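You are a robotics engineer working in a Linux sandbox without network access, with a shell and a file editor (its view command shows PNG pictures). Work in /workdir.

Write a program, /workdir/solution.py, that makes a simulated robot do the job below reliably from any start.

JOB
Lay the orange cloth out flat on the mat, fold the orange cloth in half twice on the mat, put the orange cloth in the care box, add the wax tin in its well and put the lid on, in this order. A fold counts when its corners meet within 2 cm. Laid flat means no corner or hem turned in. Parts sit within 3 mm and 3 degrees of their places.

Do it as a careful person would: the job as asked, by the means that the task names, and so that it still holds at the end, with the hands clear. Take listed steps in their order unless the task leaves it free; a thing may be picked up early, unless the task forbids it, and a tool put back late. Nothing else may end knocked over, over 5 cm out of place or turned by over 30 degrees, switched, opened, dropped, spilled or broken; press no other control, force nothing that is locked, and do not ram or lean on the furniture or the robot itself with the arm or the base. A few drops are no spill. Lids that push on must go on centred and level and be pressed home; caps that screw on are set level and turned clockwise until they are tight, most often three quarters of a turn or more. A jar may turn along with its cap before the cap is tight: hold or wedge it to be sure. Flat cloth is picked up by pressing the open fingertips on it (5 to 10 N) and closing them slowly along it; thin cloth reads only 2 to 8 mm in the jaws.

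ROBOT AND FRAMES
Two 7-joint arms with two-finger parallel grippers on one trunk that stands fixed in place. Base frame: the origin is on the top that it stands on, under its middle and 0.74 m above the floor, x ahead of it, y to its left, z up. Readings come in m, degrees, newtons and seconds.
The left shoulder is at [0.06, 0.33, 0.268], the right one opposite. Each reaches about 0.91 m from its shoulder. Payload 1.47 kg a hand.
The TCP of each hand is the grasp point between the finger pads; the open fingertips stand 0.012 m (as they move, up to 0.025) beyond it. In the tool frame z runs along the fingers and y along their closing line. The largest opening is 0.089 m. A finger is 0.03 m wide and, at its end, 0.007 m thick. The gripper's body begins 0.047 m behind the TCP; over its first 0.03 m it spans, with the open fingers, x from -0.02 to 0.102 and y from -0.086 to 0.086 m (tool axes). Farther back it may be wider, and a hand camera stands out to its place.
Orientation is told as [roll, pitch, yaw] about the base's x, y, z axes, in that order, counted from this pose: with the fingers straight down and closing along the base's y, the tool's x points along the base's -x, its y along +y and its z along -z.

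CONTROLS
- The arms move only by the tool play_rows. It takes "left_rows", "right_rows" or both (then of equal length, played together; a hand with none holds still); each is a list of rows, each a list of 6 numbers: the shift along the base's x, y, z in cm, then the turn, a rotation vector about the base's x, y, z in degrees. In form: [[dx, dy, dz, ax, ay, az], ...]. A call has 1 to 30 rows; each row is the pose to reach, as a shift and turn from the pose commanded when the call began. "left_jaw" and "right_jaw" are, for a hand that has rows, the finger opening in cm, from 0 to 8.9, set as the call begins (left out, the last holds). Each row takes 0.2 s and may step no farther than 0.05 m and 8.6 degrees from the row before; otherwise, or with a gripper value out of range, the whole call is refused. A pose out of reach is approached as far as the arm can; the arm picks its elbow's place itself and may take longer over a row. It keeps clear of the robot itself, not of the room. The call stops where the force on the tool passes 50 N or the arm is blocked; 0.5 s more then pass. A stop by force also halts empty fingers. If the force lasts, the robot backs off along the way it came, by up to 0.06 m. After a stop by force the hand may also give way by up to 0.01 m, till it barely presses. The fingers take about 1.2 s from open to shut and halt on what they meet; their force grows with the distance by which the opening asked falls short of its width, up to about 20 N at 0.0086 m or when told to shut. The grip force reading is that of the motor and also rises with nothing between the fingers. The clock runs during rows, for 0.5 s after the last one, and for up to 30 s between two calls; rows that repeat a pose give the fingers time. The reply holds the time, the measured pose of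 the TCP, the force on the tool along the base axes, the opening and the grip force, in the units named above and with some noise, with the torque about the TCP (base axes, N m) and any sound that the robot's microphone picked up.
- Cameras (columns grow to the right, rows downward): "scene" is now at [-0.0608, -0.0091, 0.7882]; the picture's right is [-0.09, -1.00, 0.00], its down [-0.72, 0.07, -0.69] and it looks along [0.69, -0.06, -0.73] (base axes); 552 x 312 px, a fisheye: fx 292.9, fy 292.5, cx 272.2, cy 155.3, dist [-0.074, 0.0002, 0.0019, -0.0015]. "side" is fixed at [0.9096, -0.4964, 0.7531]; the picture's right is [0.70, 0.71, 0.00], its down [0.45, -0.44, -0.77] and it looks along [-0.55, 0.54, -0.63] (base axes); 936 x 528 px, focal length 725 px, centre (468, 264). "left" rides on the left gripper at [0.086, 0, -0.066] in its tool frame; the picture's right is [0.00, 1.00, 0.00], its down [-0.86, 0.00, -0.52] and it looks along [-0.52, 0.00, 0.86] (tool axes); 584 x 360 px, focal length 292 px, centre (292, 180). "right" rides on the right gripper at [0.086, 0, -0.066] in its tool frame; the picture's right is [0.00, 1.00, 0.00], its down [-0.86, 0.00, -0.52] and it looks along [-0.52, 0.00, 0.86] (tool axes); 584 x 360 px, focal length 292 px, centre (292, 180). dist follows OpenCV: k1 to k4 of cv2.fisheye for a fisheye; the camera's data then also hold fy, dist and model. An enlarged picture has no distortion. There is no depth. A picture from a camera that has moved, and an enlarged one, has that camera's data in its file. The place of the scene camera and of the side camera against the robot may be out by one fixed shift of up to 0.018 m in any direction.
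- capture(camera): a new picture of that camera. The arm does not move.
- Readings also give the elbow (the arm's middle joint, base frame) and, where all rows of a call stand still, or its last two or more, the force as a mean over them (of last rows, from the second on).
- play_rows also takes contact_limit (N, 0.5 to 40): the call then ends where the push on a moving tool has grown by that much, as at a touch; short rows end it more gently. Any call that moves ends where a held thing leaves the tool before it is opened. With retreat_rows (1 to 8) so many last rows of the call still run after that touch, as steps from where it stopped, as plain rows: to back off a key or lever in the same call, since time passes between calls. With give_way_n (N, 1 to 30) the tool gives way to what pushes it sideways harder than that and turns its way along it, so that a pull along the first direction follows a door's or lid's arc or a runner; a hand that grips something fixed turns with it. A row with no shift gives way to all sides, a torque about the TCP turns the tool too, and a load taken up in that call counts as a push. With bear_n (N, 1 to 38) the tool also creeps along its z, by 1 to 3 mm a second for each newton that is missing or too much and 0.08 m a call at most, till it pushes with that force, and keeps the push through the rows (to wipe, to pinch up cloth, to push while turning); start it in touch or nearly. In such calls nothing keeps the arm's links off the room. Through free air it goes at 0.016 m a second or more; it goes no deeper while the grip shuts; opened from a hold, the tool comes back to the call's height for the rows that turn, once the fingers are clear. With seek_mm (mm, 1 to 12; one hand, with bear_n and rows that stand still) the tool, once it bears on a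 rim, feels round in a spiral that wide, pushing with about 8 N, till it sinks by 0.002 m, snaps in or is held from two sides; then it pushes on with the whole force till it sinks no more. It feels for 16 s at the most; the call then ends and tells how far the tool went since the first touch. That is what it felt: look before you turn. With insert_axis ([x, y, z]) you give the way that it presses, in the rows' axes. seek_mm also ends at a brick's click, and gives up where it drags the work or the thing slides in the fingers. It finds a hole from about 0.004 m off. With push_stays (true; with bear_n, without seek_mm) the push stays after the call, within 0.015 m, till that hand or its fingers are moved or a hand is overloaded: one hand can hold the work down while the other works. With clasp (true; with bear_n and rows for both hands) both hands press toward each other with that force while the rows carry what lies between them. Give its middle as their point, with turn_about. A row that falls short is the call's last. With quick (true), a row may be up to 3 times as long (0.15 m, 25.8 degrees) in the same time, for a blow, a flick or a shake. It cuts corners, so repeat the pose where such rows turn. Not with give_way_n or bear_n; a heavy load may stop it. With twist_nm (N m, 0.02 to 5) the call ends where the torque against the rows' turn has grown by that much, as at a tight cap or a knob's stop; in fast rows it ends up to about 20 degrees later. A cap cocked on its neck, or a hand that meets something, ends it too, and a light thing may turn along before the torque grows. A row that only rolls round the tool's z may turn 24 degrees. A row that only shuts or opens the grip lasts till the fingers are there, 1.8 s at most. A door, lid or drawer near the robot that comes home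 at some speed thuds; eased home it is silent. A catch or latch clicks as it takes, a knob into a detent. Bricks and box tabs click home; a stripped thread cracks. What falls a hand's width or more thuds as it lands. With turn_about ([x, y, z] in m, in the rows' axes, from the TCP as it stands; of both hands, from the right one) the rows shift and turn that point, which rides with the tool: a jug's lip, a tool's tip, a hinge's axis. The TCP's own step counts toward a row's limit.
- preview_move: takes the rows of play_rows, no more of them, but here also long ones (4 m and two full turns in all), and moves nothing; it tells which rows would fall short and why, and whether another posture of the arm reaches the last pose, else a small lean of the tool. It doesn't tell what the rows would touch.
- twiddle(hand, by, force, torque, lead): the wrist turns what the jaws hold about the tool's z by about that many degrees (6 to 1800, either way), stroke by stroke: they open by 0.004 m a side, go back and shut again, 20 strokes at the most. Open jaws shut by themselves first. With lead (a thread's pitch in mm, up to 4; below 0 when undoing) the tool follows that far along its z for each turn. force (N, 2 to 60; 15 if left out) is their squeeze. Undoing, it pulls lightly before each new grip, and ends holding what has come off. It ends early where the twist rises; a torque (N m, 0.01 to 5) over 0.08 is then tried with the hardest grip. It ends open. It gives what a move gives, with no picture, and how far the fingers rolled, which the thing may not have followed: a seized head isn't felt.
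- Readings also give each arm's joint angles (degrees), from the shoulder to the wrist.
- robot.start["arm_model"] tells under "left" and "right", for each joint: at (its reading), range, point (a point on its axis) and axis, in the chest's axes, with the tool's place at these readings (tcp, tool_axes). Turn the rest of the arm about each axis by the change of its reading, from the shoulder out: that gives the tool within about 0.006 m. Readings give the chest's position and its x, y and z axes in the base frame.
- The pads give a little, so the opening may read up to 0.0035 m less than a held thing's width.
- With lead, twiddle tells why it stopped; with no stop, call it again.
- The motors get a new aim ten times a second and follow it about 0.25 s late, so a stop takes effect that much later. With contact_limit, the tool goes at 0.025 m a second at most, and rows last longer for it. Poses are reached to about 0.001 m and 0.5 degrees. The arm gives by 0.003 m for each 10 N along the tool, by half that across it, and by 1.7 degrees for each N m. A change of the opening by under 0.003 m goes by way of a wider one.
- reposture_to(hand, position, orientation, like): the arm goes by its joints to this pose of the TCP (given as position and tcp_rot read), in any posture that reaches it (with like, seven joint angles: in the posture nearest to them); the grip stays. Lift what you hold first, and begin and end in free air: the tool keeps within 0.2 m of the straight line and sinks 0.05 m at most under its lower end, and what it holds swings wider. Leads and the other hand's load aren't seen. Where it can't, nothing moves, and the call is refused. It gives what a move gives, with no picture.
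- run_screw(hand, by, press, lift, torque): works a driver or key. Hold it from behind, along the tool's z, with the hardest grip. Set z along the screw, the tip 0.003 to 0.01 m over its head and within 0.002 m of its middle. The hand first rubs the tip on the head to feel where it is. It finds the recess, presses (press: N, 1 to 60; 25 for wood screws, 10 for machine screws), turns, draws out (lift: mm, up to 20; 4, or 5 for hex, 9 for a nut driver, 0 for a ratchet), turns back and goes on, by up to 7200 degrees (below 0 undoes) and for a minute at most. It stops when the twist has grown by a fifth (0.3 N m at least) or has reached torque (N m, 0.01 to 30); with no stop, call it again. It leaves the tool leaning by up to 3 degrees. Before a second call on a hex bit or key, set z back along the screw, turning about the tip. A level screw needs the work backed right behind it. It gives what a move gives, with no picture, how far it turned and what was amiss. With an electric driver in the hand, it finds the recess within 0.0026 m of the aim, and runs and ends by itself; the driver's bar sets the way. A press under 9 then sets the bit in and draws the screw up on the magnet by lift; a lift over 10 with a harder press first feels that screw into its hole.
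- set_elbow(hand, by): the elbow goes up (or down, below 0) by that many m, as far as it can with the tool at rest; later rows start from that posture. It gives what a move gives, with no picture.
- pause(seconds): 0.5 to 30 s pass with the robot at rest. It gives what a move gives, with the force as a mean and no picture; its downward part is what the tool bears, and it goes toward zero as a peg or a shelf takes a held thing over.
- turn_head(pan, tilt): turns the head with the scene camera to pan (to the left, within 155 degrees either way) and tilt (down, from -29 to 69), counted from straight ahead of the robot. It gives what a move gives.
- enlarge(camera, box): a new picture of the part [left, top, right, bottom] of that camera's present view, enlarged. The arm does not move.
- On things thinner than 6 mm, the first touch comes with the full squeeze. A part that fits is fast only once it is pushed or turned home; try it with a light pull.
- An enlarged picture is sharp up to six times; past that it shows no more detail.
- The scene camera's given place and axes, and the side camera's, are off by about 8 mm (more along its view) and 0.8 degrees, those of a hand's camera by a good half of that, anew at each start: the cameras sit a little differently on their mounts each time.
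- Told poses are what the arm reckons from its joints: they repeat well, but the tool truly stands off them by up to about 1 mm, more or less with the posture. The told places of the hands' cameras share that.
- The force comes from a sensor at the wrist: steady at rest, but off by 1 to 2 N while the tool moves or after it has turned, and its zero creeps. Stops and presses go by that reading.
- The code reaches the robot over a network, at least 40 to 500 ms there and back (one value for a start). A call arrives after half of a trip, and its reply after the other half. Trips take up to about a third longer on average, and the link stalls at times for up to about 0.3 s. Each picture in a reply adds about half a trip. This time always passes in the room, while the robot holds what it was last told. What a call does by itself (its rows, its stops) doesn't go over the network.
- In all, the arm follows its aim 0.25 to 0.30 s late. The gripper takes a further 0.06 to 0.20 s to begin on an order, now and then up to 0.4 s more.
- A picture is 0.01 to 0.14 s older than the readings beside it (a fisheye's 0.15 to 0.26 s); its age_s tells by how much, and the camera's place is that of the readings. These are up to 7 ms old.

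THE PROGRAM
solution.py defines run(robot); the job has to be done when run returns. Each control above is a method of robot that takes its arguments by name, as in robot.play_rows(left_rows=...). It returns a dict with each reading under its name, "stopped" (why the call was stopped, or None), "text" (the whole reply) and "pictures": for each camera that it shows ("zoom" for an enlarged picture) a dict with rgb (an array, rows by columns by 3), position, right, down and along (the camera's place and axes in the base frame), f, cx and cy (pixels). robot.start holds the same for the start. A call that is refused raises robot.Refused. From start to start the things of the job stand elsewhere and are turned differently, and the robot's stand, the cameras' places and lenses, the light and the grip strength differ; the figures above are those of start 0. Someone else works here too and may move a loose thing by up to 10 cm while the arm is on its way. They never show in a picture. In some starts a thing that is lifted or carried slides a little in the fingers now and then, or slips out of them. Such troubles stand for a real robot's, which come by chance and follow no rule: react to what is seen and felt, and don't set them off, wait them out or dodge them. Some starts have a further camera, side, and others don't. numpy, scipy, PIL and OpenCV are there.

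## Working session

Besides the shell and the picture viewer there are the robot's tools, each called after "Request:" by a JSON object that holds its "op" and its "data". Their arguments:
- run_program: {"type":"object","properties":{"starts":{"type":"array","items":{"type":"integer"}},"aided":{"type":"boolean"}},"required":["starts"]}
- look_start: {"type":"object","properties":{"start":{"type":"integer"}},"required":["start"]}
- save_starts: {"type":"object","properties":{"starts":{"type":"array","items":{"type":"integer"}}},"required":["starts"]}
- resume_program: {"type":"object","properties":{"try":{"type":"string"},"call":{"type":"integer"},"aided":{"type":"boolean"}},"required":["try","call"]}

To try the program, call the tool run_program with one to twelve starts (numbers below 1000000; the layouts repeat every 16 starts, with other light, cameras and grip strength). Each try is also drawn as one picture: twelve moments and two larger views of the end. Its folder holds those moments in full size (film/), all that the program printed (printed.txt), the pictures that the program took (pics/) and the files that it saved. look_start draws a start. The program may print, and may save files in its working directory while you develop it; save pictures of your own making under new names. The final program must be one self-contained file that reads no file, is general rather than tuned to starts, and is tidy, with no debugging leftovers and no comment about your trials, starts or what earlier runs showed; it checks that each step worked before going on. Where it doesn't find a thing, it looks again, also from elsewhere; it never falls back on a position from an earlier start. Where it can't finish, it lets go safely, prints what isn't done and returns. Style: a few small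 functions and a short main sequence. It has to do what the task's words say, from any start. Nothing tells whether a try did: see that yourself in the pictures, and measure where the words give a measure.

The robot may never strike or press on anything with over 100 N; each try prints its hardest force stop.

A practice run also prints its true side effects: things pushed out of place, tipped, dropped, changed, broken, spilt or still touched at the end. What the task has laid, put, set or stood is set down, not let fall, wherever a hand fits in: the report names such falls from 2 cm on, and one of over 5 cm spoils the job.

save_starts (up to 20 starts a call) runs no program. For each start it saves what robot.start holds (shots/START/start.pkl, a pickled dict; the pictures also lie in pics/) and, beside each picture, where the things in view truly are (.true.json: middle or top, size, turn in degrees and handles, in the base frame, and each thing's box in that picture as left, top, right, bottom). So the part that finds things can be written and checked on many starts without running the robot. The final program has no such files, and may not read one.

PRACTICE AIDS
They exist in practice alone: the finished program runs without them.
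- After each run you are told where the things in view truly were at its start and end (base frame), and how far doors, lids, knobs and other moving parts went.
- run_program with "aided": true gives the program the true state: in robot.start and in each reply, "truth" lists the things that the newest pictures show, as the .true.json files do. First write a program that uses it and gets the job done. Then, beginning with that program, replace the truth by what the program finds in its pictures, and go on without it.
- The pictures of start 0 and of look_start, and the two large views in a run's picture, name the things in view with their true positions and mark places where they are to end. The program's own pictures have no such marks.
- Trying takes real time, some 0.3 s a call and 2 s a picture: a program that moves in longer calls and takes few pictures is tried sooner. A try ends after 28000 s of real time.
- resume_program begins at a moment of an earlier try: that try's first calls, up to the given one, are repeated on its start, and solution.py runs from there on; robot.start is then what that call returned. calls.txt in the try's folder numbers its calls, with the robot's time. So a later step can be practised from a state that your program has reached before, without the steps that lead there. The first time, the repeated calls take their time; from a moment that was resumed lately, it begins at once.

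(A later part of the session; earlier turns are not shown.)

```bash
cd /workdir && cat fin/c_motion.py fin/d_find.py
```

```text
# ---------------------------------------------------------------- moving

WIDE = .089
STILL = [0.] * 6


def finger_reach(opening):
    """How far the fingertips stand beyond the TCP."""
    return .025 - .013 * (opening / WIDE) ** 3


def tip_pose(tip, axes, opening=0):
    return tip - axes[:, 2] * finger_reach(opening), axes


def bearing(hand, point):
    return heading(np.asarray(point)[:2] - SHOULDER[hand])


def stretch(hand, position, axes):
    """Distance from the shoulder to the wrist for a pose of the tool."""
    arm = position - .247 * axes[:, 2] - at(SHOULDER[hand], SHOULDER_Z)
    return norm(arm - .076 * unit(arm - axes[:, 2] * (arm @ axes[:, 2])))


def leaned(hand, tip, axes, toward=None, most=50):
    """Tool axes, leaning toward or away from a heading no more than the reach to a point demands, or None."""
    for lean in sorted(range(-most, most + 1), key=abs):
        tilted = leaning(lean, bearing(hand, tip) if toward is None else toward) @ axes
        if .17 < stretch(hand, tip_pose(tip, tilted)[0], tilted) < .625:
            return tilted
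    return None


def split(axes):
    """Tool axes as the camera side's heading and a rotation vector of lean."""
    normal = np.cross(-UP, axes[:, 2])
    lean = normal * np.arctan2(norm(normal), -axes[2, 2]) / max(norm(normal), 1e-9)
    return heading((turn(-lean) @ axes)[:, 0]), lean


def swing(before, after):
    return Rotation.from_matrix(after @ before.T).as_rotvec()


def rows_needed(before, after, step):
    return max(norm(after[0] - before[0]) / step, np.degrees(norm(swing(before[1], after[1]))) / 8)


class Rig:
    """The robot's controls in terms of poses: (TCP position, tool axes)."""

    def __init__(self, robot):
        self.robot, self.state = robot, robot.start
        self.cameras = {hand: Camera() for hand in HANDS}

    def position(self, hand):
        return np.array(self.state[hand + '_position'], float)

    def axes(self, hand):
        return Rotation.from_euler('xyz', self.state[hand + '_tcp_rot'], degrees=True).as_matrix() @ FINGERS_DOWN

    def pose(self, hand):
        return self.position(hand), self.axes(hand)

    def opening(self, hand):
        return self.state[hand + '_opening']

    def force(self, hand):
        return np.array(self.state[hand + '_contact_force'], float)

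    def tip(self, hand):
        return self.position(hand) + self.axes(hand)[:, 2] * finger_reach(self.opening(hand))

    def command(self, rows, jaw=None, **options):
        """One call of play_rows; returns why it stopped, or an empty text."""
        for hand in rows:
            options[hand + '_rows'] = np.round(rows[hand], 3).tolist()
            if jaw is not None:
                options[hand + '_jaw'] = round(100 * jaw, 2)
        self.state = self.robot.play_rows(**options)
        return self.state['stopped'] or ''

    def hold(self, hands, rows, jaw=None, **options):
        return self.command({hand: [STILL] * rows for hand in hands}, jaw, **options)

    def follow(self, paths, jaw=None, **options):
        """Plays a list of poses for each hand."""
        base = {hand: self.pose(hand) for hand in paths}
        while any(paths.values()):
            stop = self.command({hand: [[*100 * (position - base[hand][0]), *np.degrees(swing(base[hand][1], axes))]
                                        for position, axes in path[:30]] for hand, path in paths.items()},
                                jaw, **options)
            if not stop:
                done, base = 30, {hand: path[:30][-1] for hand, path in paths.items()}
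            elif 'left the tool' in stop and all(self.opening(hand) > .012 for hand in paths):
                base = {hand: self.pose(hand) for hand in paths}
                done = np.argmin(sum(np.array([rows_needed(base[hand], pose, .04) for pose in path])
                                     for hand, path in paths.items()))
            else:
                return stop
            paths = {hand: path[done:] for hand, path in paths.items()}
        return ''

    def move(self, waypoints, step=.04, jaw=None, **options):
        """Goes straight through each hand's waypoints, the hands keeping time with each other."""
        paths = {hand: [self.pose(hand)] for hand in waypoints}
        for poses in zip(*waypoints.values()):
            legs = {hand: (paths[hand][-1], pose) for hand, pose in zip(waypoints, poses)}
            count = int(max(rows_needed(*leg, step) for leg in legs.values())) + 1
            for hand, ((start, before), (end, after)) in legs.items():
                paths[hand] += [(start + share * (end - start), turn(share * swing(before, after)) @ before)
                                for share in np.arange(1, count + 1) / count]
        return self.follow({hand: path[1:] for hand, path in paths.items()}, jaw, **options)

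    def shift(self, hands, *offsets, **options):
        """Moves the hands by offsets from where they are now."""
        return self.move({hand: [(self.position(hand) + offset, self.axes(hand)) for offset in offsets]
                          for hand in hands}, **options)

    def arc(self, hand, position, axes):
        """The way to a pose, clear of the shoulder and with the wrist's turn in range, as a function of 0 to 1."""
        ends = np.array([np.r_[point, wrap(facing - bearing(hand, point)), lean] for point, (facing, lean) in
                         ((self.position(hand), split(self.axes(hand))), (position, split(axes)))])
        wrist = self.state[hand + '_joint angles'][6] * (1 if hand == 'left' else -1)
        ends[0, 3] = wrist + wrap(ends[0, 3] - wrist)
        nearest = min(.27, *norm(ends[:, :2] - SHOULDER[hand]))

        def pose(share):
            x, y, z, twist, *lean = ends[0] + share * (ends[1] - ends[0])
            side, radius = bearing(hand, [x, y]), max(nearest, norm([x, y] - SHOULDER[hand]))
            return at(SHOULDER[hand] + radius * way(side), z), turn(lean) @ hand_down(side + twist)
        return pose

    def travel(self, goals, jaw=None, step=.048):
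        """Takes each hand through free air to its goal and checks that it arrived."""
        arcs = {hand: self.arc(hand, *goal) for hand, goal in goals.items()}
        count = int(max(20 * rows_needed(arc(k / 20), arc((k + 1) / 20), step)
                        for arc in arcs.values() for k in range(20))) + 1
        stop = self.follow({hand: [arc((k + 1) / count) for k in range(count)] for hand, arc in arcs.items()}, jaw)
        self.expect(goals, stop)
        for hand in goals:
            self.raise_elbow(hand)

    def raise_elbow(self, hand):
        """Brings an elbow that has strayed sideways back over its arm."""
        elbow = np.array(self.state[hand + '_elbow'][:2]) - SHOULDER[hand]
        if abs(cross(way(bearing(hand, self.position(hand) - .25 * self.axes(hand)[:, 2])), elbow)) > .07:
            with suppress(self.robot.Refused):
                self.state = self.robot.set_elbow(hand=hand, by=.15)

    def expect(self, goals, stop=''):
        for hand, goal in goals.items():
            if rows_needed(self.pose(hand), goal, .015) > 1:
                raise Trouble(f'the {hand} hand did not get to its place {stop}')

    def view(self, hand):
        return View(self.robot.capture(camera=hand)['pictures'][hand], self.cameras[hand])

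    def zoom(self, hand, view, point, half):
        """An enlarged view of what lies within half of a point."""
        pixels = half * view.focal / norm(point - view.place())
        middle, reach = view.project(point), np.array([1.62, 1.]) * pixels
        box = np.clip([middle - reach, middle + reach], 0, view.rgb.shape[1::-1])
        reply = self.robot.enlarge(camera=hand, box=box.astype(int).ravel().tolist())
        return View(reply['pictures']['zoom'], self.cameras[hand])

    def look(self, hand, xy, height, twist=0, lean=21):
        """A view from above a point, or from as near to that as the arm comfortably gets."""
        side = bearing(hand, xy)
        axes = hand_down(side + twist, lean)
        for radius in sorted(np.arange(.25, .75, .01), key=lambda r: abs(r - norm(xy - SHOULDER[hand]))):
            position = at(SHOULDER[hand] + radius * way(side), height) - axes @ CAMERA_IN_TOOL
            if .2 < stretch(hand, position, axes) < .6:
                break
        self.travel({hand: (position, axes)}, WIDE)
        return self.view(hand)


def let_go(rig, hands, opening, rise=.1):
    rig.hold(hands, 2, jaw=opening)
    rig.shift(hands, .02 * UP, rise * UP, step=.035)


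def slide(rig, hands, offset, force, rows=3, jaw=None):
    """Moves the fingertips along the surface that they press on."""
    path = [[*100 * offset * (k + 1) / rows, 0, 0, 0, 0] for k in range(rows)]
    return rig.command({hand: path for hand in hands}, jaw, bear_n=force)


def press(rig, hands, force):
    for _ in range(4):
        rig.hold(hands, 2, bear_n=force)
        if all(rig.force(hand)[2] > .55 * force for hand in hands):
            return


# ---------------------------------------------------------------- finding things

PARKED = {'left': (np.array([.33, .45, .3]), hand_down(20)), 'right': (np.array([.3, -.45, .3]), hand_down(-20))}
WORK_AREA = np.array([.35, .15]), .7


def other(hand):
    return HANDS[hand == 'left']


def park(rig, hand):
    if norm(rig.position(hand) - PARKED[hand][0]) > .02:
        rig.travel({hand: PARKED[hand]})


def sweep(rig, hand, sides=(80, 15, -45), radius=.35):
    """Views of the table from high above, round the hand's shoulder."""
    park(rig, other(hand))
    sign = 1 if hand == 'left' else -1
    return [rig.look(hand, SHOULDER[hand] + radius * way(sign * side), .55) for side in sides]


def wide_searches(rig):
    """Ever more views of the table, for as long as the caller asks for them."""
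    views = []
    for hand, sides, radius in (('left', (80, 15, -45), .35), ('right', (20, -35), .3), ('left', (-30, 10, 50), .5)):
        views += sweep(rig, hand, sides, radius)
        yield views


def face_front(mat, views):
    """Turns the mat's frame so that its -y side is the one at the table's edge."""
    grid = Map(mat.xy, .5, .01, 0)
    table, local = grid.blend(views, 'table', 0), mat.local(grid.points)
    beyond = [table[local @ way(side - 90) > .23].mean() + (way(mat.yaw + side - 90)[0] < 0) for side in (0, 90, 180, 270)]
    mat.pose[2] = wrap(mat.yaw + 90 * np.argmin(beyond))


def survey(rig, mat, loose):
    """Finds the mat, calibrates the left camera on it, and notes roughly where the loose things are."""
    for views in wide_searches(rig):
        if locate(mat, views, *WORK_AREA) > .65:
            break
    else:
        raise Trouble('the mat was not found')
    park(rig, 'right')
    spot = SHOULDER['left'] + max(.33, norm(mat.xy - SHOULDER['left'])) * unit(mat.xy - SHOULDER['left'])
    views = views + [rig.look('left', spot, .5, -65), rig.look('left', spot, .45, 65)]
    refine([mat], [view for view in views if view.camera is rig.cameras['left']], calibrate=True)
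    face_front(mat, views)
    for thing in loose:
        locate(thing, views, *WORK_AREA)
    return views


def sight(thing, view, near):
    """Fits the thing to one view, about a place where it is expected; tells whether it is there."""
    yaw, fit = thing.yaw, locate(thing, [view], near, .17 + norm(thing.half))
    thing.pose[2] = yaw + (thing.yaw - yaw + 90) % 180 - 90
    log('   sight', thing.name, '%.2f' % fit, thing.pose) #D
    return fit > .6 and refine([thing], [view]) > .4


def find(rig, thing, height, hand='left'):
    """Measures the thing from straight above, searching the table if it is not where it was last seen."""
    searches = wide_searches(rig)
    for _ in range(6):
        expected = thing.xy
        park(rig, other(hand))
        view = rig.look(hand, expected, height)
        if not sight(thing, view, expected):
            if locate(thing, next(searches, [view]), *WORK_AREA) < .5:
                thing.pose[:2] = expected
        elif norm(thing.xy - expected) < .04:
            log('   found', thing.name, thing.pose - true_pose(rig, thing)) #D
            return view
    raise Trouble(f'the {thing.name} was not found')
```

```bash
cd /workdir && cat fin/e_cloth.py fin/z_debug.py
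```

```text
# ---------------------------------------------------------------- seeing the cloth

SIDE = .295
Tip = namedtuple('Tip', 'xy angle inward')


def orange(view):
    """Which pixels show the cloth."""
    red, blue = view.tint[..., 0], view.tint[..., 1]
    strong = (red > .6) & (red - blue > 1)
    redness = view.rgb[..., 0].astype(np.float32) - view.rgb[..., 1] * np.exp(view.camera.balance(view.rgb)[0] + .15)
    level = np.percentile(redness[strong], 60) if strong.any() else 255
    return (np.clip(redness / level, 0, 1) * (red > .4) * (red - blue > .5)).astype(np.float32)


class Cloth:
    """The cloth's outline from above, in counter-clockwise steps of 2 mm."""

    def __init__(self, view, near, z=.005, half=.36):
        self.view, self.grid = view, Map(near, half, .001, z)
        mask = (self.grid.draw(view, orange(view)) > .45).astype(np.uint8)
        mask = cv2.morphologyEx(mask, cv2.MORPH_CLOSE, np.ones((7, 7), np.uint8))
        contours = cv2.findContours(mask, cv2.RETR_EXTERNAL, cv2.CHAIN_APPROX_NONE)[0]
        contour = max(contours, key=cv2.contourArea, default=np.zeros((1, 1, 2), np.int32))
        self.share = cv2.contourArea(contour) * (self.grid.cell / SIDE) ** 2
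        if self.share > .05:
            self.mask = cv2.drawContours(np.zeros_like(mask), [contour], -1, 1, -1).astype(np.float32)
            self.middle = self.grid.xy(np.argwhere(self.mask).mean(0)[::-1])
            ring = self.grid.xy(gaussian_filter1d(contour[::-1, 0].astype(float), 1.5, axis=0, mode='wrap'))
            length = np.cumsum(norm(ring - np.roll(ring, 1, 0)))
            self.outline = np.array([np.interp(np.arange(0, length[-1], .002), length, v) for v in ring.T]).T

    def covers(self, xy):
        return sample(self.mask, self.grid.pixel(xy) + .5)

    def tips(self):
        """The points of the outline that stick out."""
        def angles(steps):
            back, ahead = (np.roll(self.outline, k, 0) - self.outline for k in (steps, -steps))
            return np.degrees(np.arctan2(cross(ahead, back), (ahead * back).sum(1))) % 360

        def inward(xy):
            around = way(np.arange(0, 360, 6)).T * np.array([.02, .035, .05])[:, None, None]
            return heading((around * self.covers(xy + around)[..., None]).sum((0, 1)))
        angle = (angles(8) + angles(20)) / 2
        sharpest = (angle < 145) & (angle <= minimum_filter1d(angle, 25, mode='wrap'))
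        return [Tip(xy, degrees, inward(xy)) for xy, degrees in zip(self.outline[sharpest], angle[sharpest])]

    def quad(self):
        """The corners of four straight lines fitted to the outline."""
        corners = cv2.boxPoints(cv2.minAreaRect(self.outline.astype(np.float32)))
        for _ in range(2):
            starts, ways = corners, unit(np.roll(corners, -1, 0) - corners)
            side = abs(cross(ways, self.outline[:, None] - starts)).argmin(1)
            if np.bincount(side, minlength=4).min() < 5:
                break
            lines = np.array([cv2.fitLine(self.outline[side == k].astype(np.float32), cv2.DIST_L1, 0, 1e-4, 1e-4)[:, 0]
                              for k in range(4)])
            ways, starts, before = lines[:, :2], lines[:, 2:], np.roll(lines, 1, 0)
            corners = starts + ways * (cross(before[:, 2:] - starts, before[:, :2]) / cross(ways, before[:, :2]))[:, None]
        return corners

    def is_flat(self):
        corners = self.quad()
        gaps = norm(corners[:, None] - self.outline).min(1)
        return self.share > .97 and norm(corners - np.roll(corners, 1, 0)).min() > .965 * SIDE and gaps.max() < .008


def spot_cloth(views):
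    """Where the views show most of the cloth's colour."""
    grid = Map(*WORK_AREA, .005, .01)
    amount = cv2.GaussianBlur(sum(grid.draw(view, orange(view)) for view in views), (0, 0), 8)
    return grid.xy(np.unravel_index(amount.argmax(), amount.shape)[::-1])


def see_cloth(rig, near):
    """The cloth from straight above; the table is searched if it is not near the given place."""
    searches = wide_searches(rig)
    for _ in range(5):
        hand = 'left' if near[1] > -.04 else 'right'
        park(rig, other(hand))
        cloth = Cloth(rig.look(hand, near, .54, lean=26), near)
        if cloth.share <= .05:
            near = spot_cloth(next(searches, [cloth.view]))
        elif norm(cloth.middle - near) > .13:
            near = cloth.middle
        else:
            return cloth
    raise Trouble('the cloth was not found')


# ---------------------------------------------------------------- handling the cloth

CLOTH_TOP, TABLE_EDGE = .0045, .21
SIGNS = {'left': 1, 'right': -1}


def work_spot(mat):
    """The place on the mat, near its middle, where both hands work with ease."""
    away = mat.xy - SHOULDER['left']
    return mat.xy + np.clip(max(0, .4 - norm(away)) * unit(away), -.035, .035)


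def pitched(hand, xy, facing):
    """Tool axes that put both fingertips on the table, or None."""
    return leaned(hand, at(xy, CLOTH_TOP), hand_down(facing), facing, 32)


def touch_down(rig, grips, opening, force):
    """Presses the open fingertips on the cloth; grips gives each hand's place and tool axes."""
    def poses(gap, apart=np.zeros(2)):
        return {hand: tip_pose(at(xy + SIGNS[hand] * apart, CLOTH_TOP + gap + .015 * abs(axes[2, 0])), axes, opening)
                for hand, (xy, axes) in grips.items()}
    between = grips['left'][0] - grips['right'][0] if len(grips) > 1 else np.ones(2)
    rig.travel(poses(.09, unit(between) * np.clip(.25 - norm(between), 0, .1) / 2), opening)
    rig.move({hand: [pose] for hand, pose in poses(.04).items()}, .03)
    rig.move({hand: [pose] for hand, pose in poses(.002).items()}, .01, contact_limit=9)
    if max(rig.tip(hand)[2] for hand in grips) > .03:
        rig.shift(grips, .1 * UP)
        raise Trouble('something is in the way of the fingers')
    press(rig, grips, force)


def has_cloth(rig, hands):
    return all(.001 < rig.opening(hand) < .025 for hand in hands)


def pinch(rig, grips, opening=.06):
    """Gathers cloth between the fingers; tells whether every hand has some."""
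    touch_down(rig, grips, opening, 9)
    if rig.hold(grips, 4, jaw=0, bear_n=9):
        rig.hold(grips, 4, jaw=0)
    st(rig, 'pinch', grips) #D
    if has_cloth(rig, grips):
        return True
    let_go(rig, grips, opening)
    return False


class Hold:
    """One or two hands that hold the cloth and carry it as one."""

    def __init__(self, rig, hands, upright=False):
        self.rig, self.hands = rig, list(hands)
        self.middle = np.mean([rig.tip(hand)[:2] for hand in hands], 0)
        self.line = heading(rig.tip('left') - rig.tip('right'))
        self.axes = {hand: hand_down(split(rig.axes(hand))[0]) if upright else rig.axes(hand) for hand in hands}
        self.span = self.spacing()

    def spacing(self):
        return norm(self.rig.tip('left') - self.rig.tip('right')) * (len(self.hands) - 1)

    def go(self, keys, step=.035, **options):
        """Each key is a place, a height, a turn about the vertical and a further tilt as a matrix."""
        waypoints = {hand: [] for hand in self.hands}
        for (xy, z, spin, tilt), hand in product(keys, self.hands):
            tip = at(xy + SIGNS[hand] * self.span / 2 * way(self.line + spin), z)
            axes = leaned(hand, tip, tilt @ turn(np.radians(spin) * UP) @ self.axes[hand])
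            if axes is None:
                raise Trouble(f'the {hand} hand cannot reach that far with the cloth')
            waypoints[hand].append(tip_pose(tip, axes))
        stop = self.rig.move(waypoints, step, **options)
        if stop and 'left the tool' not in stop and not options:
            raise Trouble(f'the cloth could not be carried: {stop}')

    def lift(self, xy, z, spin):
        self.go([(self.middle + share * (xy - self.middle), height * z, share * spin, LEVEL)
                 for share, height in ((0, .15), (.2, .55), (.5, .85), (.75, 1), (1, 1))], .045)

    def tighten(self, xy, z, spin, most):
        """Draws the hands apart until the cloth between them is taut."""
        self.span = most
        self.go([(xy, z, spin, LEVEL)], .005, contact_limit=1.5)
        self.span = self.spacing() - .005

    def lay(self, end, toward, spin, profile):
        """Lays the hanging cloth down; the profile gives the way left to go, the height and the roll."""
        self.go([(end - left * way(toward), z, spin, leaning(roll, toward)) for left, z, roll in profile])

    def release(self, opening, toward, reach):
        """Opens the fingers and draws them off forward, which tips the gathered edge over."""
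        self.rig.hold(self.hands, 2, jaw=opening)
        self.rig.shift(self.hands, at(reach * way(toward), .012), at(reach * way(toward), .1), step=.025)


# ---------------------------------------------------------------- laying the cloth flat

# For each kind of spread: how far before the mat's middle it ends, the stroke's length, its first and last height.
STROKES = {'diagonal': (.15, .23, .21, .014), 'side': (.16, .25, .245, .014), 'hem': (.235, .305, .27, .004)}


def pinch_place(cloth, tip, facing, deeper):
    """The place nearest to a tip where both fingertips stand on cloth; a narrow tip is taken astride."""
    feet = np.array(list(product((-.013, 0, .013), (-.035, -.03, .03, .035)))) @ np.array([way(facing), way(facing + 90)])
    places = Map(tip.xy, .056, .002, 0).points[..., :2].reshape(-1, 2)
    distance = np.where(cloth.covers(places[:, None] + feet).min(1) > .5, norm(places - tip.xy), 1)
    return deeper * way(tip.inward) + (places[distance.argmin()] if distance.min() < .056 else tip.xy + .035 * way(tip.inward))


def grip_choices(cloth, mat, hand, tip, line, deeper, spin=0):
    """Pinches at a tip that close about square to a line and allow a later turn, as (cost, place, tool axes)."""
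    choices = []
    for facing in line + np.add.outer((0, 180), (-45, -30, -15, 0, 15, 30, 45)).ravel():
        xy = pinch_place(cloth, tip, facing, deeper)
        axes, twist = pitched(hand, xy, facing), wrap(facing - bearing(hand, xy))
        later = twist + spin + wrap(bearing(hand, xy) - bearing(hand, work_spot(mat)))
        if axes is not None and max(abs(twist), abs(later)) < 145 and mat.local(xy)[1] > .03 - TABLE_EDGE:
            choices.append((3 * np.sin(np.radians(facing - line)) ** 2 + abs(axes[2, 0]), xy, axes))
    return sorted(choices, key=lambda choice: choice[0])


def pair_grips(cloth, mat, right, left, deeper):
    """The cost and the grips for two tips, with room for the hands and arms beside each other."""
    along = unit(left.xy - right.xy)
    if min(norm(np.linspace(SHOULDER[hand], near.xy, 20) - far.xy).min()
           for hand, near, far in (('left', left, right), ('right', right, left))) < .14:
        return np.inf, None

    def room(axes, inward):
        return max(.06, .12 * max(axes[:2, 0] @ inward, 0) + .086 * abs(axes[:2, 1] @ inward)) - .07 * axes[:2, 2] @ inward

    choices = [grip_choices(cloth, mat, hand, tip, heading(along), deeper, wrap(mat.yaw - heading(along)))
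               for hand, tip in zip(HANDS, (left, right))]
    return min(((a[0] + b[0], {'left': a[1:], 'right': b[1:]}) for a, b in product(*choices)
                if norm(a[1] - b[1]) > .015 + room(a[2], -along) + room(b[2], along)),
               key=lambda plan: plan[0], default=(np.inf, None))


def draw_out(rig, mat, hand, inward):
    """Drags the cloth, which leaves the hand toward inward, out over the mat; a corner ends up trailing."""
    park(rig, other(hand))
    toward = (mat.yaw + 90) / 2
    end = work_spot(mat) + .15 * way(toward)
    start = at(end - .5 * way(toward), .4)
    sides = bearing(hand, start), bearing(hand, end)
    slack = 142 - abs(sides[1] - sides[0]) / 2
    twist = np.clip(wrap(split(rig.axes(hand))[0] + toward + 180 - inward - np.mean(sides)), -slack, slack)
    rig.shift([hand], max(.01, .22 - rig.tip(hand)[2]) * UP)
    if has_cloth(rig, [hand]):
        rig.travel({hand: tip_pose(start, leaned(hand, start, hand_down(np.mean(sides) + twist)))})
        Hold(rig, [hand], upright=True).lay(end, toward, 0, ((.44, .32, 0), (.32, .23, 0), (.18, .14, 0), (.07, .065, 0), (0, .012, 0)))
    if not has_cloth(rig, [hand]):
        return 'lost', []
    let_go(rig, [hand], .04)
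    return 'trail', [end]


def trail(rig, cloth, mat, handled, deeper, chance):
    """Picks the cloth up by the tip that is likeliest a corner, and drags it out."""
    def cost(tip):
        return tip.angle / 40 - norm(tip.xy - np.mean(handled or [cloth.middle], 0)) / .05 + chance.normal(0, .3)
    for tip, hand in product(sorted(cloth.tips(), key=cost), ('right', 'left')):
        choices = grip_choices(cloth, mat, hand, tip, tip.inward, deeper)
        if choices and norm(tip.xy - SHOULDER[hand]) < .7 and abs(bearing(hand, tip.xy) + 10 * SIGNS[hand]) < 82:
            dbg(rig, cloth, {hand: choices[0][1:]}, .06, 'trail') #D
            park(rig, other(hand))
            return draw_out(rig, mat, hand, tip.inward) if pinch(rig, {hand: choices[0][1:]}) else ('lost', [])
    raise Trouble('the cloth is out of reach')


def spread(rig, mat, grips, kind):
    """Hangs the cloth between both hands and lays it toward the table's edge, a hem even over that edge."""
    if not pinch(rig, grips):
        return 'lost', []
    hold, toward = Hold(rig, HANDS, upright=True), mat.yaw - 90
    lane = mat.local(work_spot(mat))[0] * (1 if kind == 'hem' else 2)
    top, spin = mat.point([lane, STROKES[kind][1] - STROKES[kind][0]]), wrap(mat.yaw - hold.line)
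    hold.span -= .004
    hold.lift(top, .31, spin)
    span0 = hold.span #D
    if has_cloth(rig, HANDS):
        hold.tighten(top, .31, spin, .37)
        log('   span %.3f %.3f' % (span0, hold.span)); st(rig, 'taut'); hung(rig) #D
    holding = [hand for hand in HANDS if has_cloth(rig, [hand])]
    if len(holding) < 2:
        return draw_out(rig, mat, holding[0], mat.yaw + 90 + 90 * SIGNS[holding[0]]) if holding else ('lost', [])
    if kind == 'hem' and not .21 < hold.span < .29:
        kind = 'side'
    reach, length, high, low = STROKES[kind]
    hold.lay(mat.point([lane, -reach]), toward, spin, [(share * length, max(low, height * high), 0) for share, height in
                                                       ((1, 1), (.8, .83), (.5, .55), (.25, .28), (.07, .1), (0, 0))])
    handled = [rig.tip(hand)[:2] for hand in HANDS]
    if kind == 'hem':
        hold.release(.03, toward, .045)
    else:
        let_go(rig, HANDS, .045)
    return kind, handled


def pair_plans(cloth, mat, last, handled, deeper, chance):
    """Ways to take the cloth by two tips that may be corners, as (cost, grips, kind of spread)."""
    for right, left in permutations(cloth.tips(), 2):
        along, angles = left.xy - right.xy, np.array([right.angle, left.angle])
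        length, offsets = norm(along), cross(unit(along), cloth.outline - right.xy)
        stale = np.array([any(norm(tip.xy - place) < .1 for place in handled) for tip in (right, left)])
        doubt = (np.maximum(angles - 108, 0) / (20 + 30 * stale)).sum() + (0, .5, 2)[stale.sum()] + chance.normal(0, .15)
        cost = doubt + max(.27 - length, 2 * (length - .31), 0) / .05 + min(offsets.max(), -offsets.min()) / .03
        kind = 'hem' if cloth.share > .6 and offsets.mean() < 0 else 'side'
        if last == 'trail':
            cost, kind = min((cost + 1, kind), (doubt + max(.34 - length, 0) / .035, 'diagonal'))
        if length > .17 and cost < 3 and abs(wrap(heading(along) - (mat.yaw + 90) / 2)) < 88:
            strain, grips = pair_grips(cloth, mat, right, left, deeper)
            yield cost + strain / 2 + abs(wrap(heading(along) - mat.yaw)) / 120, grips, kind


def draw_in(rig, cloth, mat):
    """Slides a cloth whose far hem hangs over the table's edge on to the mat, if the rest of it is flat."""
    corners = cloth.quad()
    right, left = sorted(corners[np.argsort(mat.local(corners)[:, 1])[2:]], key=lambda corner: mat.local(corner)[0])
    gaps = norm(np.array([right, left])[:, None] - cloth.outline).min(1)
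    if norm(left - right) < .965 * SIDE or gaps.max() > .009 or cloth.share < .6:
        return False
    along, front = unit(left - right), way(mat.yaw - 90)
    offset = mat.xy + .8 * (work_spot(mat) - mat.xy) - SIDE / 2 * front - (left + right) / 2
    places = {'left': left - .055 * along + .035 * front, 'right': right + .055 * along + .035 * front}
    grips = {hand: (xy, leaned(hand, at(xy + offset - .03 * front, 0), hand_down(mat.yaw - 90), mat.yaw - 90))
             for hand, xy in places.items()}
    dbg(rig, cloth, grips, .07, 'draw') #D
    touch_down(rig, grips, .07, 7)
    slide(rig, HANDS, offset, 7, 15)
    rig.shift(HANDS, .1 * UP)
    return True


def lay_flat(rig, mat, near, chance, moves):
    """Works on the cloth until it lies flat on the mat."""
    last, handled, misses = '', [], 0
    for _ in moves:
        cloth = see_cloth(rig, near)
        if cloth.is_flat() and abs(mat.local(cloth.outline)).max() < mat.half[0] + .003:
            dbg(rig, cloth, {}, 0, 'FLAT') #D
            return cloth
        near, deeper = work_spot(mat), .01 * (misses % 3)
        if (last == 'hem' or last != 'draw' and cloth.is_flat()) and draw_in(rig, cloth, mat):
            last, handled = 'draw', []
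            continue
        cost, *plan = min(pair_plans(cloth, mat, last, handled, deeper, chance), key=lambda plan: plan[0], default=[np.inf])
        if cost < {'trail': 1.8, 'diagonal': 3.2}.get(last, 2.6) and norm(cloth.middle - near) < .2:
            dbg(rig, cloth, plan[0], .06, '%s %.1f' % (plan[1], cost)) #D
            move = spread(rig, mat, *plan)
        else:
            move = trail(rig, cloth, mat, handled, deeper, chance)
        last, handled, misses = (last, handled, misses + 1) if move[0] == 'lost' else (*move, 0)
    raise Trouble('the cloth did not come to lie flat')

# ======== debug wrapper (not part of the final program)
import pickle
np.set_printoptions(precision=4, suppress=True, linewidth=160)
_log=open('log.txt','w'); _tr=open('trace.txt','w'); _print=print
def log(*a): _print(*a,file=_log,flush=True)
class Spy:
    def __init__(s,robot): s.r=robot; s.start=robot.start; s.Refused=robot.Refused; s.truth={}; s.take(robot.start); s.n=0; s.clock=0
    def take(s,r):
        for t in r.get('truth') or []: s.truth[t['name']+('' if 'centre' in t else '_top')]=t
    def __getattr__(s,name):
        f=getattr(s.r,name)
        def g(**k):
            r=f(**k); s.n+=1; s.take(r)
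            if 'left_position' in r and name not in('capture','enlarge','preview_move'):
                s.clock=r['clock']; _tr.write('%.1f '%r['clock']+' | '.join('%s %s F%s o%s q%s'%tuple(r[h+k] for k in ('_position','_tcp_rot','_contact_force','_opening','_joint angles')) for h in HANDS)+' #%d\n'%s.n); _tr.flush()
            if r.get('stopped'): log('   STOP #%d'%s.n,r['clock'],r['stopped'][:130])
            return r
        return g
def sidezoom(rig,p,half=.07,cam='side'):
    if 'side' not in rig.robot.start['pictures'] and not hasattr(rig,'sp'):
        try: rig.sp=rig.robot.capture(camera='side')['pictures']['side']
        except Exception: return
    sp=rig.sp if hasattr(rig,'sp') else rig.robot.start['pictures']['side']
    d=np.array(p,float)-sp['position']; z=d@sp['along']; c=np.array([d@sp['right'],d@sp['down']])*sp['f']/z+[sp['cx'],sp['cy']]; k=half*sp['f']/z
    try: rig.robot.enlarge(camera='side',box=[int(v) for v in (max(0,c[0]-k*1.77),max(0,c[1]-k),min(935,c[0]+k*1.77),min(527,c[1]+k))])
    except Exception as e: log('zoom refused')
def st(rig,tag,hs=HANDS): log('  ',tag,*['%s F%s o=%.4f'%(rig.tip(h),rig.state[h+'_contact_force'],rig.opening(h)) for h in hs],'t',rig.state['clock'],'#',rig.robot.n)
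def true_pose(rig,thing):
    t=rig.robot.truth.get({'mat':'mat_top','lid':'box lid'}.get(thing.name,thing.name))
    if not t: return np.zeros(3)
    return np.r_[t.get('centre',t.get('top'))[:2],t['yaw']]
_N=[0]
def own(rig,tag=''):
    t=rig.robot.truth.get('orange cloth')
    if not t: return None
    c=np.array(t['own_corners']); log('   own',tag,t['own_corners'],t['lies_open'],t['top_z']); return c
def dbg(rig,cloth,grips,w,txt,half=.27):
    g=Map(cloth.middle,half,.001,.005); im=np.ascontiguousarray(g.draw(cloth.view,cloth.view.rgb)[::-1,::-1].transpose(1,0,2))
    I=lambda p:tuple((g.size-1-g.pixel(p)[::-1]).round().astype(int).tolist())
    for t,a,_ in cloth.tips(): cv2.putText(im,'%d'%a,I(t),0,.6,(255,255,255),2)
    log('#%d call %d t %.0f'%(_N[0],rig.robot.n,rig.state['clock']),txt,'share %.3f'%cloth.share); c=own(rig)
    if cloth.share>.2: q=cloth.quad(); log('   quad',norm(q-np.roll(q,1,0)),norm(q[:,None]-cloth.outline).min(1))
    if c is not None:
        for k,p in enumerate(c): cv2.circle(im,I(p),6,(0,255,255),2)
    for h,(p,R) in grips.items():
        x,y=unit(R[:2,0]),unit(R[:2,1])
        for sg in (-1,1): cv2.line(im,I(p+sg*y*(w/2+.0035)-x*.015),I(p+sg*y*(w/2+.0035)+x*.015),(255,0,255) if h=='left' else (60,120,255),6)
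    cv2.putText(im,txt,(5,g.size-10),0,1.3,(255,255,0),3)
    cv2.imwrite('dbg_%02d.png'%_N[0],im[...,::-1]); _N[0]+=1
def quick(robot):
    rig=Rig(Spy(robot)); mat,box,lid,tin=make_things()
    views=survey(rig,mat,[box,lid,tin]); log('mat',mat.pose.tolist(),rig.cameras['left'].mount.tolist(),rig.cameras['left'].greens[0].tolist(),'box',box.pose.tolist(),'lid',lid.pose.tolist(),'tin',tin.pose.tolist())
    return rig,mat,box,lid,tin,views
def gaps(rig,tag):
    rig.view('left'); t=rig.robot.truth.get('orange cloth')
    if not t: return
    c=np.array(t['own_corners']); d=norm(c[:,None]-c)
    log('   gaps',tag,(c*1000).round().astype(int).tolist(),(d[np.triu_indices(4,1)]*1000).round().astype(int).tolist(),t['lies_open'],t['top_z'])
def peek(rig,p,half=.12):
    if PEEK: sidezoom(rig,p,half)
PEEK=True
def resumed(robot,matpose,mount=None,green=None,boxpose=None):
    rig=Rig(Spy(robot)); mat,box,lid,tin=make_things(); mat.pose=np.array(matpose,float)
    if mount: rig.cameras['left'].mount=np.array(mount)
    if green: rig.cameras['left'].greens=[np.array(green)]*5
    if boxpose: box.pose=np.array(boxpose,float)
    rig.hold(HANDS,1)
    return rig,mat,box,lid,tin
def truth(rig,thing,box=None):
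    rig.view('left'); T=rig.robot.truth; t=T.get({'lid':'box lid'}.get(thing.name,thing.name))
    if not t: return
    txt=''
    if box is not None and 'care box' in T:
        b=T['care box']; txt='in box %s yaw %.1f'%(np.array([way(b['yaw']),way(b['yaw']+90)])@(np.array(t['centre'][:2])-b['centre'][:2])-(WELL if thing.round else 0),wrap(t['yaw']-b['yaw']))
    log('      true',{k:v for k,v in t.items() if k not in('box','name','handles')},txt)
def hung(rig): rig.view('left'); own(rig,'hung')
```

```bash
cd /workdir && cat fin/b_vision.py; cat corners.py; cat src/h12.py; cat mkh.sh show.sh
```

```text
# ---------------------------------------------------------------- pictures

# Colours as log(red/green), log(blue/green) against the table's own colour: middle and spread.
TINTS = {'table': ((0., 0.), (.11, .15)), 'mat': ((.15, .38), (.12, .15)),
         'wood': ((.35, .08), (.13, .2)), 'brass': ((.47, -.9), (.2, .55))}


def chroma(rgb):
    smooth = cv2.GaussianBlur(rgb.astype(np.float32), (0, 0), .8) + 2
    return np.log(smooth[..., [0, 2]] / smooth[..., [1]])


def sample(image, uv):
    uv = np.asarray(uv, np.float32) - .5
    return cv2.remap(image, uv[..., 0], uv[..., 1], cv2.INTER_LINEAR)


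class Camera:
    """What is learnt about a hand camera: the error of its mount and its colour cast."""

    def __init__(self):
        self.mount = np.zeros(6)
        self.greens = []

    def balance(self, rgb):
        tint = chroma(rgb).reshape(-1, 2)
        green = tint[(tint < -.12).all(1)]
        if len(green) > .1 * len(tint) and len(self.greens) < 5:
            self.greens.append(np.median(green, 0))
        return np.median(self.greens, 0) if self.greens else np.array([-.3, -.23])


class View:
    """One picture of a hand camera."""

    def __init__(self, picture, camera):
        self.rgb, self.camera = picture['rgb'], camera
        self.focal, self.middle = picture['f'], np.array([picture['cx'], picture['cy']])
        self.told_place = np.array(picture['position'])
        self.told_axes = np.array([picture[k] for k in ('right', 'down', 'along')])
        self.tint = chroma(self.rgb) - camera.balance(self.rgb).astype(np.float32)
        rows, columns = np.indices(self.rgb.shape[:2])
        across, down = (columns - self.middle[0]) / self.focal, (rows - self.middle[1]) / self.focal
        self.clear = ((down < .15) | (abs(across) < .33)).astype(np.float32)

    def place(self):
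        return self.told_place + self.camera.mount[3:] @ self.told_axes

    def axes(self):
        return turn(self.camera.mount[:3]) @ self.told_axes

    def project(self, points):
        local = (points - self.place()) @ self.axes().T
        return self.middle + self.focal * local[..., :2] / np.maximum(local[..., 2:], 1e-3)

    def like(self, colour):
        """How much each pixel looks like that colour, from 0 to 1."""
        middle, spread = TINTS[colour]
        return np.exp(-(((self.tint - middle) / spread) ** 2).sum(-1) ** 2).astype(np.float32)


class Map:
    """A square grid on a level plane; columns run along x, rows along y."""

    def __init__(self, middle, half, cell, z):
        self.origin, self.cell = np.asarray(middle, float) - half, cell
        self.size = int(2 * half / cell)
        self.points = at(self.xy(np.dstack(np.indices((self.size, self.size))[::-1])), z)

    def xy(self, pixel):
        return self.origin + np.asarray(pixel) * self.cell

    def pixel(self, xy):
        return (np.asarray(xy)[..., :2] - self.origin) / self.cell

    def draw(self, view, image):
        return sample(image, view.project(self.points))

    def blend(self, views, colour, unseen):
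        total, weight = .01 * unseen, .01
        for view in views:
            steep = ((view.place()[2] / norm(self.points - view.place())) ** 8).astype(np.float32)
            seen = self.draw(view, view.clear) * steep
            total, weight = total + seen * self.draw(view, view.like(colour)), weight + seen
        return total / weight


class Thing:
    """A rigid thing with an upright outline, at x, y and a turn in degrees."""

    def __init__(self, name, colour, size, foot, top, pattern, round=False):
        self.name, self.colour, self.foot, self.top = name, colour, foot, top
        self.half, self.pattern, self.round = np.array(size) / 2, pattern, round
        self.pose = np.zeros(3)

    @property
    def xy(self):
        return self.pose[:2].copy()

    @property
    def yaw(self):
        return self.pose[2]

    def axes(self):
        return np.array([way(self.yaw), way(self.yaw + 90)])

    def point(self, local):
        return self.xy + np.asarray(local) @ self.axes()

    def local(self, xy):
        return (np.asarray(xy)[..., :2] - self.xy) @ self.axes().T

    def distance(self, xy):
        """How far a point lies outside the thing."""
        return norm(np.maximum(abs(self.local(xy)) - self.half, 0))

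    def outline(self):
        """Points round the outline and their outward directions, in the thing's own axes."""
        if self.round:
            outward = way(np.arange(0, 360, 6)).T
            return outward * self.half, outward
        outward = np.repeat(way(np.arange(0, 360, 90)).T, 20, 0)
        along = np.tile(np.linspace(-.92, .92, 20), 4)[:, None] * outward[:, ::-1]
        return (outward + along) * self.half, outward


def locate(thing, views, middle, half, avoid=()):
    """Sets the thing roughly where its pattern of colours fits best; returns the fit, up to 1."""
    grid = Map(middle, half, .005, thing.top)
    layers = {part[0]: grid.blend(views, part[0], .3) for part in thing.pattern}
    free = np.ones((grid.size, grid.size), bool)
    for other, distance in avoid:
        free &= norm(grid.points[..., :2] - other) > distance
    reach = int((norm(thing.half) + .03) / grid.cell)
    offsets = (np.dstack(np.indices((2 * reach + 1,) * 2)[::-1]) - reach) * grid.cell
    best = -1
    for yaw in [0] if thing.round else range(0, 360, 3):
        local, score = offsets @ np.array([way(yaw), way(yaw + 90)]).T, free
        for colour, wanted, inside in thing.pattern:
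            kernel = inside(local[..., 0], local[..., 1]).astype(np.float32)
            share = cv2.filter2D(layers[colour], -1, kernel / kernel.sum(), borderType=cv2.BORDER_CONSTANT)
            score = score * (share if wanted else 1 - share)
        if score.max() > best:
            best = score.max()
            thing.pose = np.r_[grid.xy(np.unravel_index(score.argmax(), score.shape)[::-1]), yaw]
    return max(best, 0) ** (1 / len(thing.pattern))


def edges(thing, view, reach):
    """Finds the thing's silhouette within reach pixels of where it is expected."""
    local, outward = thing.outline()
    outward, xy = outward @ thing.axes(), thing.point(local)
    z = np.where(((view.place()[:2] - xy) * outward).sum(1) > 0, thing.foot, thing.top)
    uv = view.project(at(xy, z))
    along = unit(view.project(at(xy + .001 * outward[:, ::-1] * [-1, 1], z)) - uv + 1e-9)
    normal = along[:, ::-1] * [-1, 1]
    steps = np.arange(-reach - 2.5, reach + 2.6, .5)
    lines = uv[:, None] + steps[:, None] * normal[:, None]
    colour, like = sample(view.rgb.astype(np.float32), lines), sample(view.like(thing.colour), lines)
    change = norm(colour[:, 7:-3] - colour[:, 3:-7])
    score = change * np.clip(like[:, :-10] - like[:, 10:], 0, 1)
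    peak = abs(steps[5:-5] - steps[5:-5][score.argmax(1)][:, None]) <= 1.5
    weight = peak * change ** 4 + 1e-9
    found = uv + normal * ((weight * steps[5:-5]).sum(1) / weight.sum(1))[:, None]
    good = (score.max(1) > 8) & (sample(view.clear, lines).min(1) > .9)
    return local[good], z[good], found[good], normal[good]


def refine(things, views, calibrate=False):
    """Fits the things, and on request the camera's mount, to the edges seen; returns the share that fits."""
    camera = views[0].camera
    for reach in (12, 6, 3, 2):
        hits = [(thing, view, *edges(thing, view, reach)) for thing in things for view in views]
        start = np.concatenate([thing.pose for thing in things] + [camera.mount] * calibrate)
        scale = np.r_[[.01, .01, 3.] * len(things), [.008] * 6 * calibrate]

        def misses(step):
            values = start + step * scale
            for k, thing in enumerate(things):
                thing.pose = values[3 * k:3 * k + 3]
            if calibrate:
                camera.mount = values[-6:]
            return np.concatenate([((view.project(at(thing.point(local), z)) - found) * normal).sum(1)
                                   for thing, view, local, z, found, normal in hits] + [.3 * step])

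        fit = least_squares(misses, np.zeros(len(start)), loss='cauchy', f_scale=reach / 5)
        left = misses(fit.x)[:-len(start)]
    return (abs(left) < 1).sum() / sum(len(thing.outline()[0]) for thing in things)


def patch(x0, x1, y0, y1):
    return lambda x, y: (x > x0) & (x < x1) & (y > y0) & (y < y1)


def band(half_x, half_y, width):
    return lambda x, y: abs(np.maximum(abs(x) - half_x, abs(y) - half_y) - width / 2) < width / 2


def make_things():
    mat = Thing('mat', 'mat', (.39, .39), 0, .003, [
        ('mat', True, patch(-.19, .19, -.19, .19)),
        ('table', True, band(.195, .195, .015)), ('table', False, band(.17, .17, .02))])
    box = Thing('care box', 'wood', (.211, .262), 0, .056, [
        ('wood', True, band(.095, .121, .01)), ('wood', True, patch(-.105, .105, .121, .131)),
        ('mat', False, patch(-.1, .1, -.125, .06)), ('wood', False, patch(-.085, .055, .075, .115)),
        ('table', False, patch(-.1, .1, -.125, .06)), ('table', False, patch(-.095, .095, .07, .13)),
        ('wood', False, band(.11, .135, .02))])
    lid = Thing('lid', 'wood', (.211, .262), .005, .013, [
        ('wood', True, patch(-.085, .085, -.11, .11)), ('wood', True, band(.085, .11, .02)),
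        ('wood', False, band(.107, .133, .015))])
    tin = Thing('wax tin', 'brass', (.046, .046), 0, .032, [
        ('brass', True, lambda x, y: np.hypot(x, y) < .021),
        ('brass', False, lambda x, y: abs(np.hypot(x, y) - .04) < .008)], round=True)
    return mat, box, lid, tin


import sys,glob,re,json,numpy as np
np.set_printoptions(linewidth=200)
for d in sorted(glob.glob('runs/%s_*'%sys.argv[1]),key=lambda s:int(s.split('start')[1])):
    L=open(d+'/log.txt').read().splitlines(); print('==',d)
    yaw=45; b=[.661,.2654,45]; order=None
    for l in L:
        if l.startswith('mat '): b=json.loads(l.split(' box ')[1].split(' lid ')[0]); yaw=b[2]
        if 'scooped [' in l and 'gaps' not in l: print('   ',l.strip()[:90])
        m=re.match(r'\s+gaps (\w+) (\[\[.*\]\]) (\[.*\]) (\S+) (\S+)',l)
        if not m: continue
        tag=m.group(1); c=np.array(json.loads(m.group(2)),float); g=json.loads(m.group(3))
        if tag=='FOLD1' or order is None:
            st=np.argsort(c[:,1]); a,b_=st[:2],st[2:]
            # layer order in the finished quarter, bottom to top
            lo=b_[np.argmin(c[b_,2]+1e-3*c[b_,0])]; hi=b_[b_!=lo][0]
            adj=[k for k in a if (k-lo)%2==1][0]
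            order=[lo,hi,a[a!=adj][0],adj]
        c=c[order if len(sys.argv)<3 else [int(k) for k in sys.argv[2]]]
        if tag in('down','laid','PACKED'):
            t=np.radians(yaw); u=np.array([np.cos(t),np.sin(t)]); v=np.array([u[1],-u[0]]); bay=np.array(b[:2])*1000+29*v
            c=np.c_[(c[:,:2]-bay)@v,(c[:,:2]-bay)@u,c[:,2]]
        print('  %-9s'%tag,' '.join('(%4d %4d %3d)'%tuple(p) for p in c),'max',max(g) if max(g)<150 else sorted(g)[1],m.group(4),m.group(5))
def run(robot):
    rig,mat,box,lid,tin=resumed(robot,*ARGS[min(ARGS,key=lambda t:abs(t-Q['t']))])
    cloth=Cloth(rig.view('left'),folding_spot(mat,box))
    if Q['fold']: gaps(rig,'FOLD1'); cloth=fold_again(rig,cloth)
    if Q['pack']: pack(rig,cloth,box)
./mk.sh fin/a_head.py fin/b_vision.py fin/c_motion.py fin/d_find.py fin/e_cloth.py fin/e_fold.py fin/z_debug.py src/args.py "$@"
#!/bin/bash
cd /workdir/runs/$(ls /workdir/runs | tail -1); date +%T; grep -v elbow log.txt; python3 ../../mont.py ${1:-3} ${2:-0.75} pics/*zoom.png dbg_*.png
```

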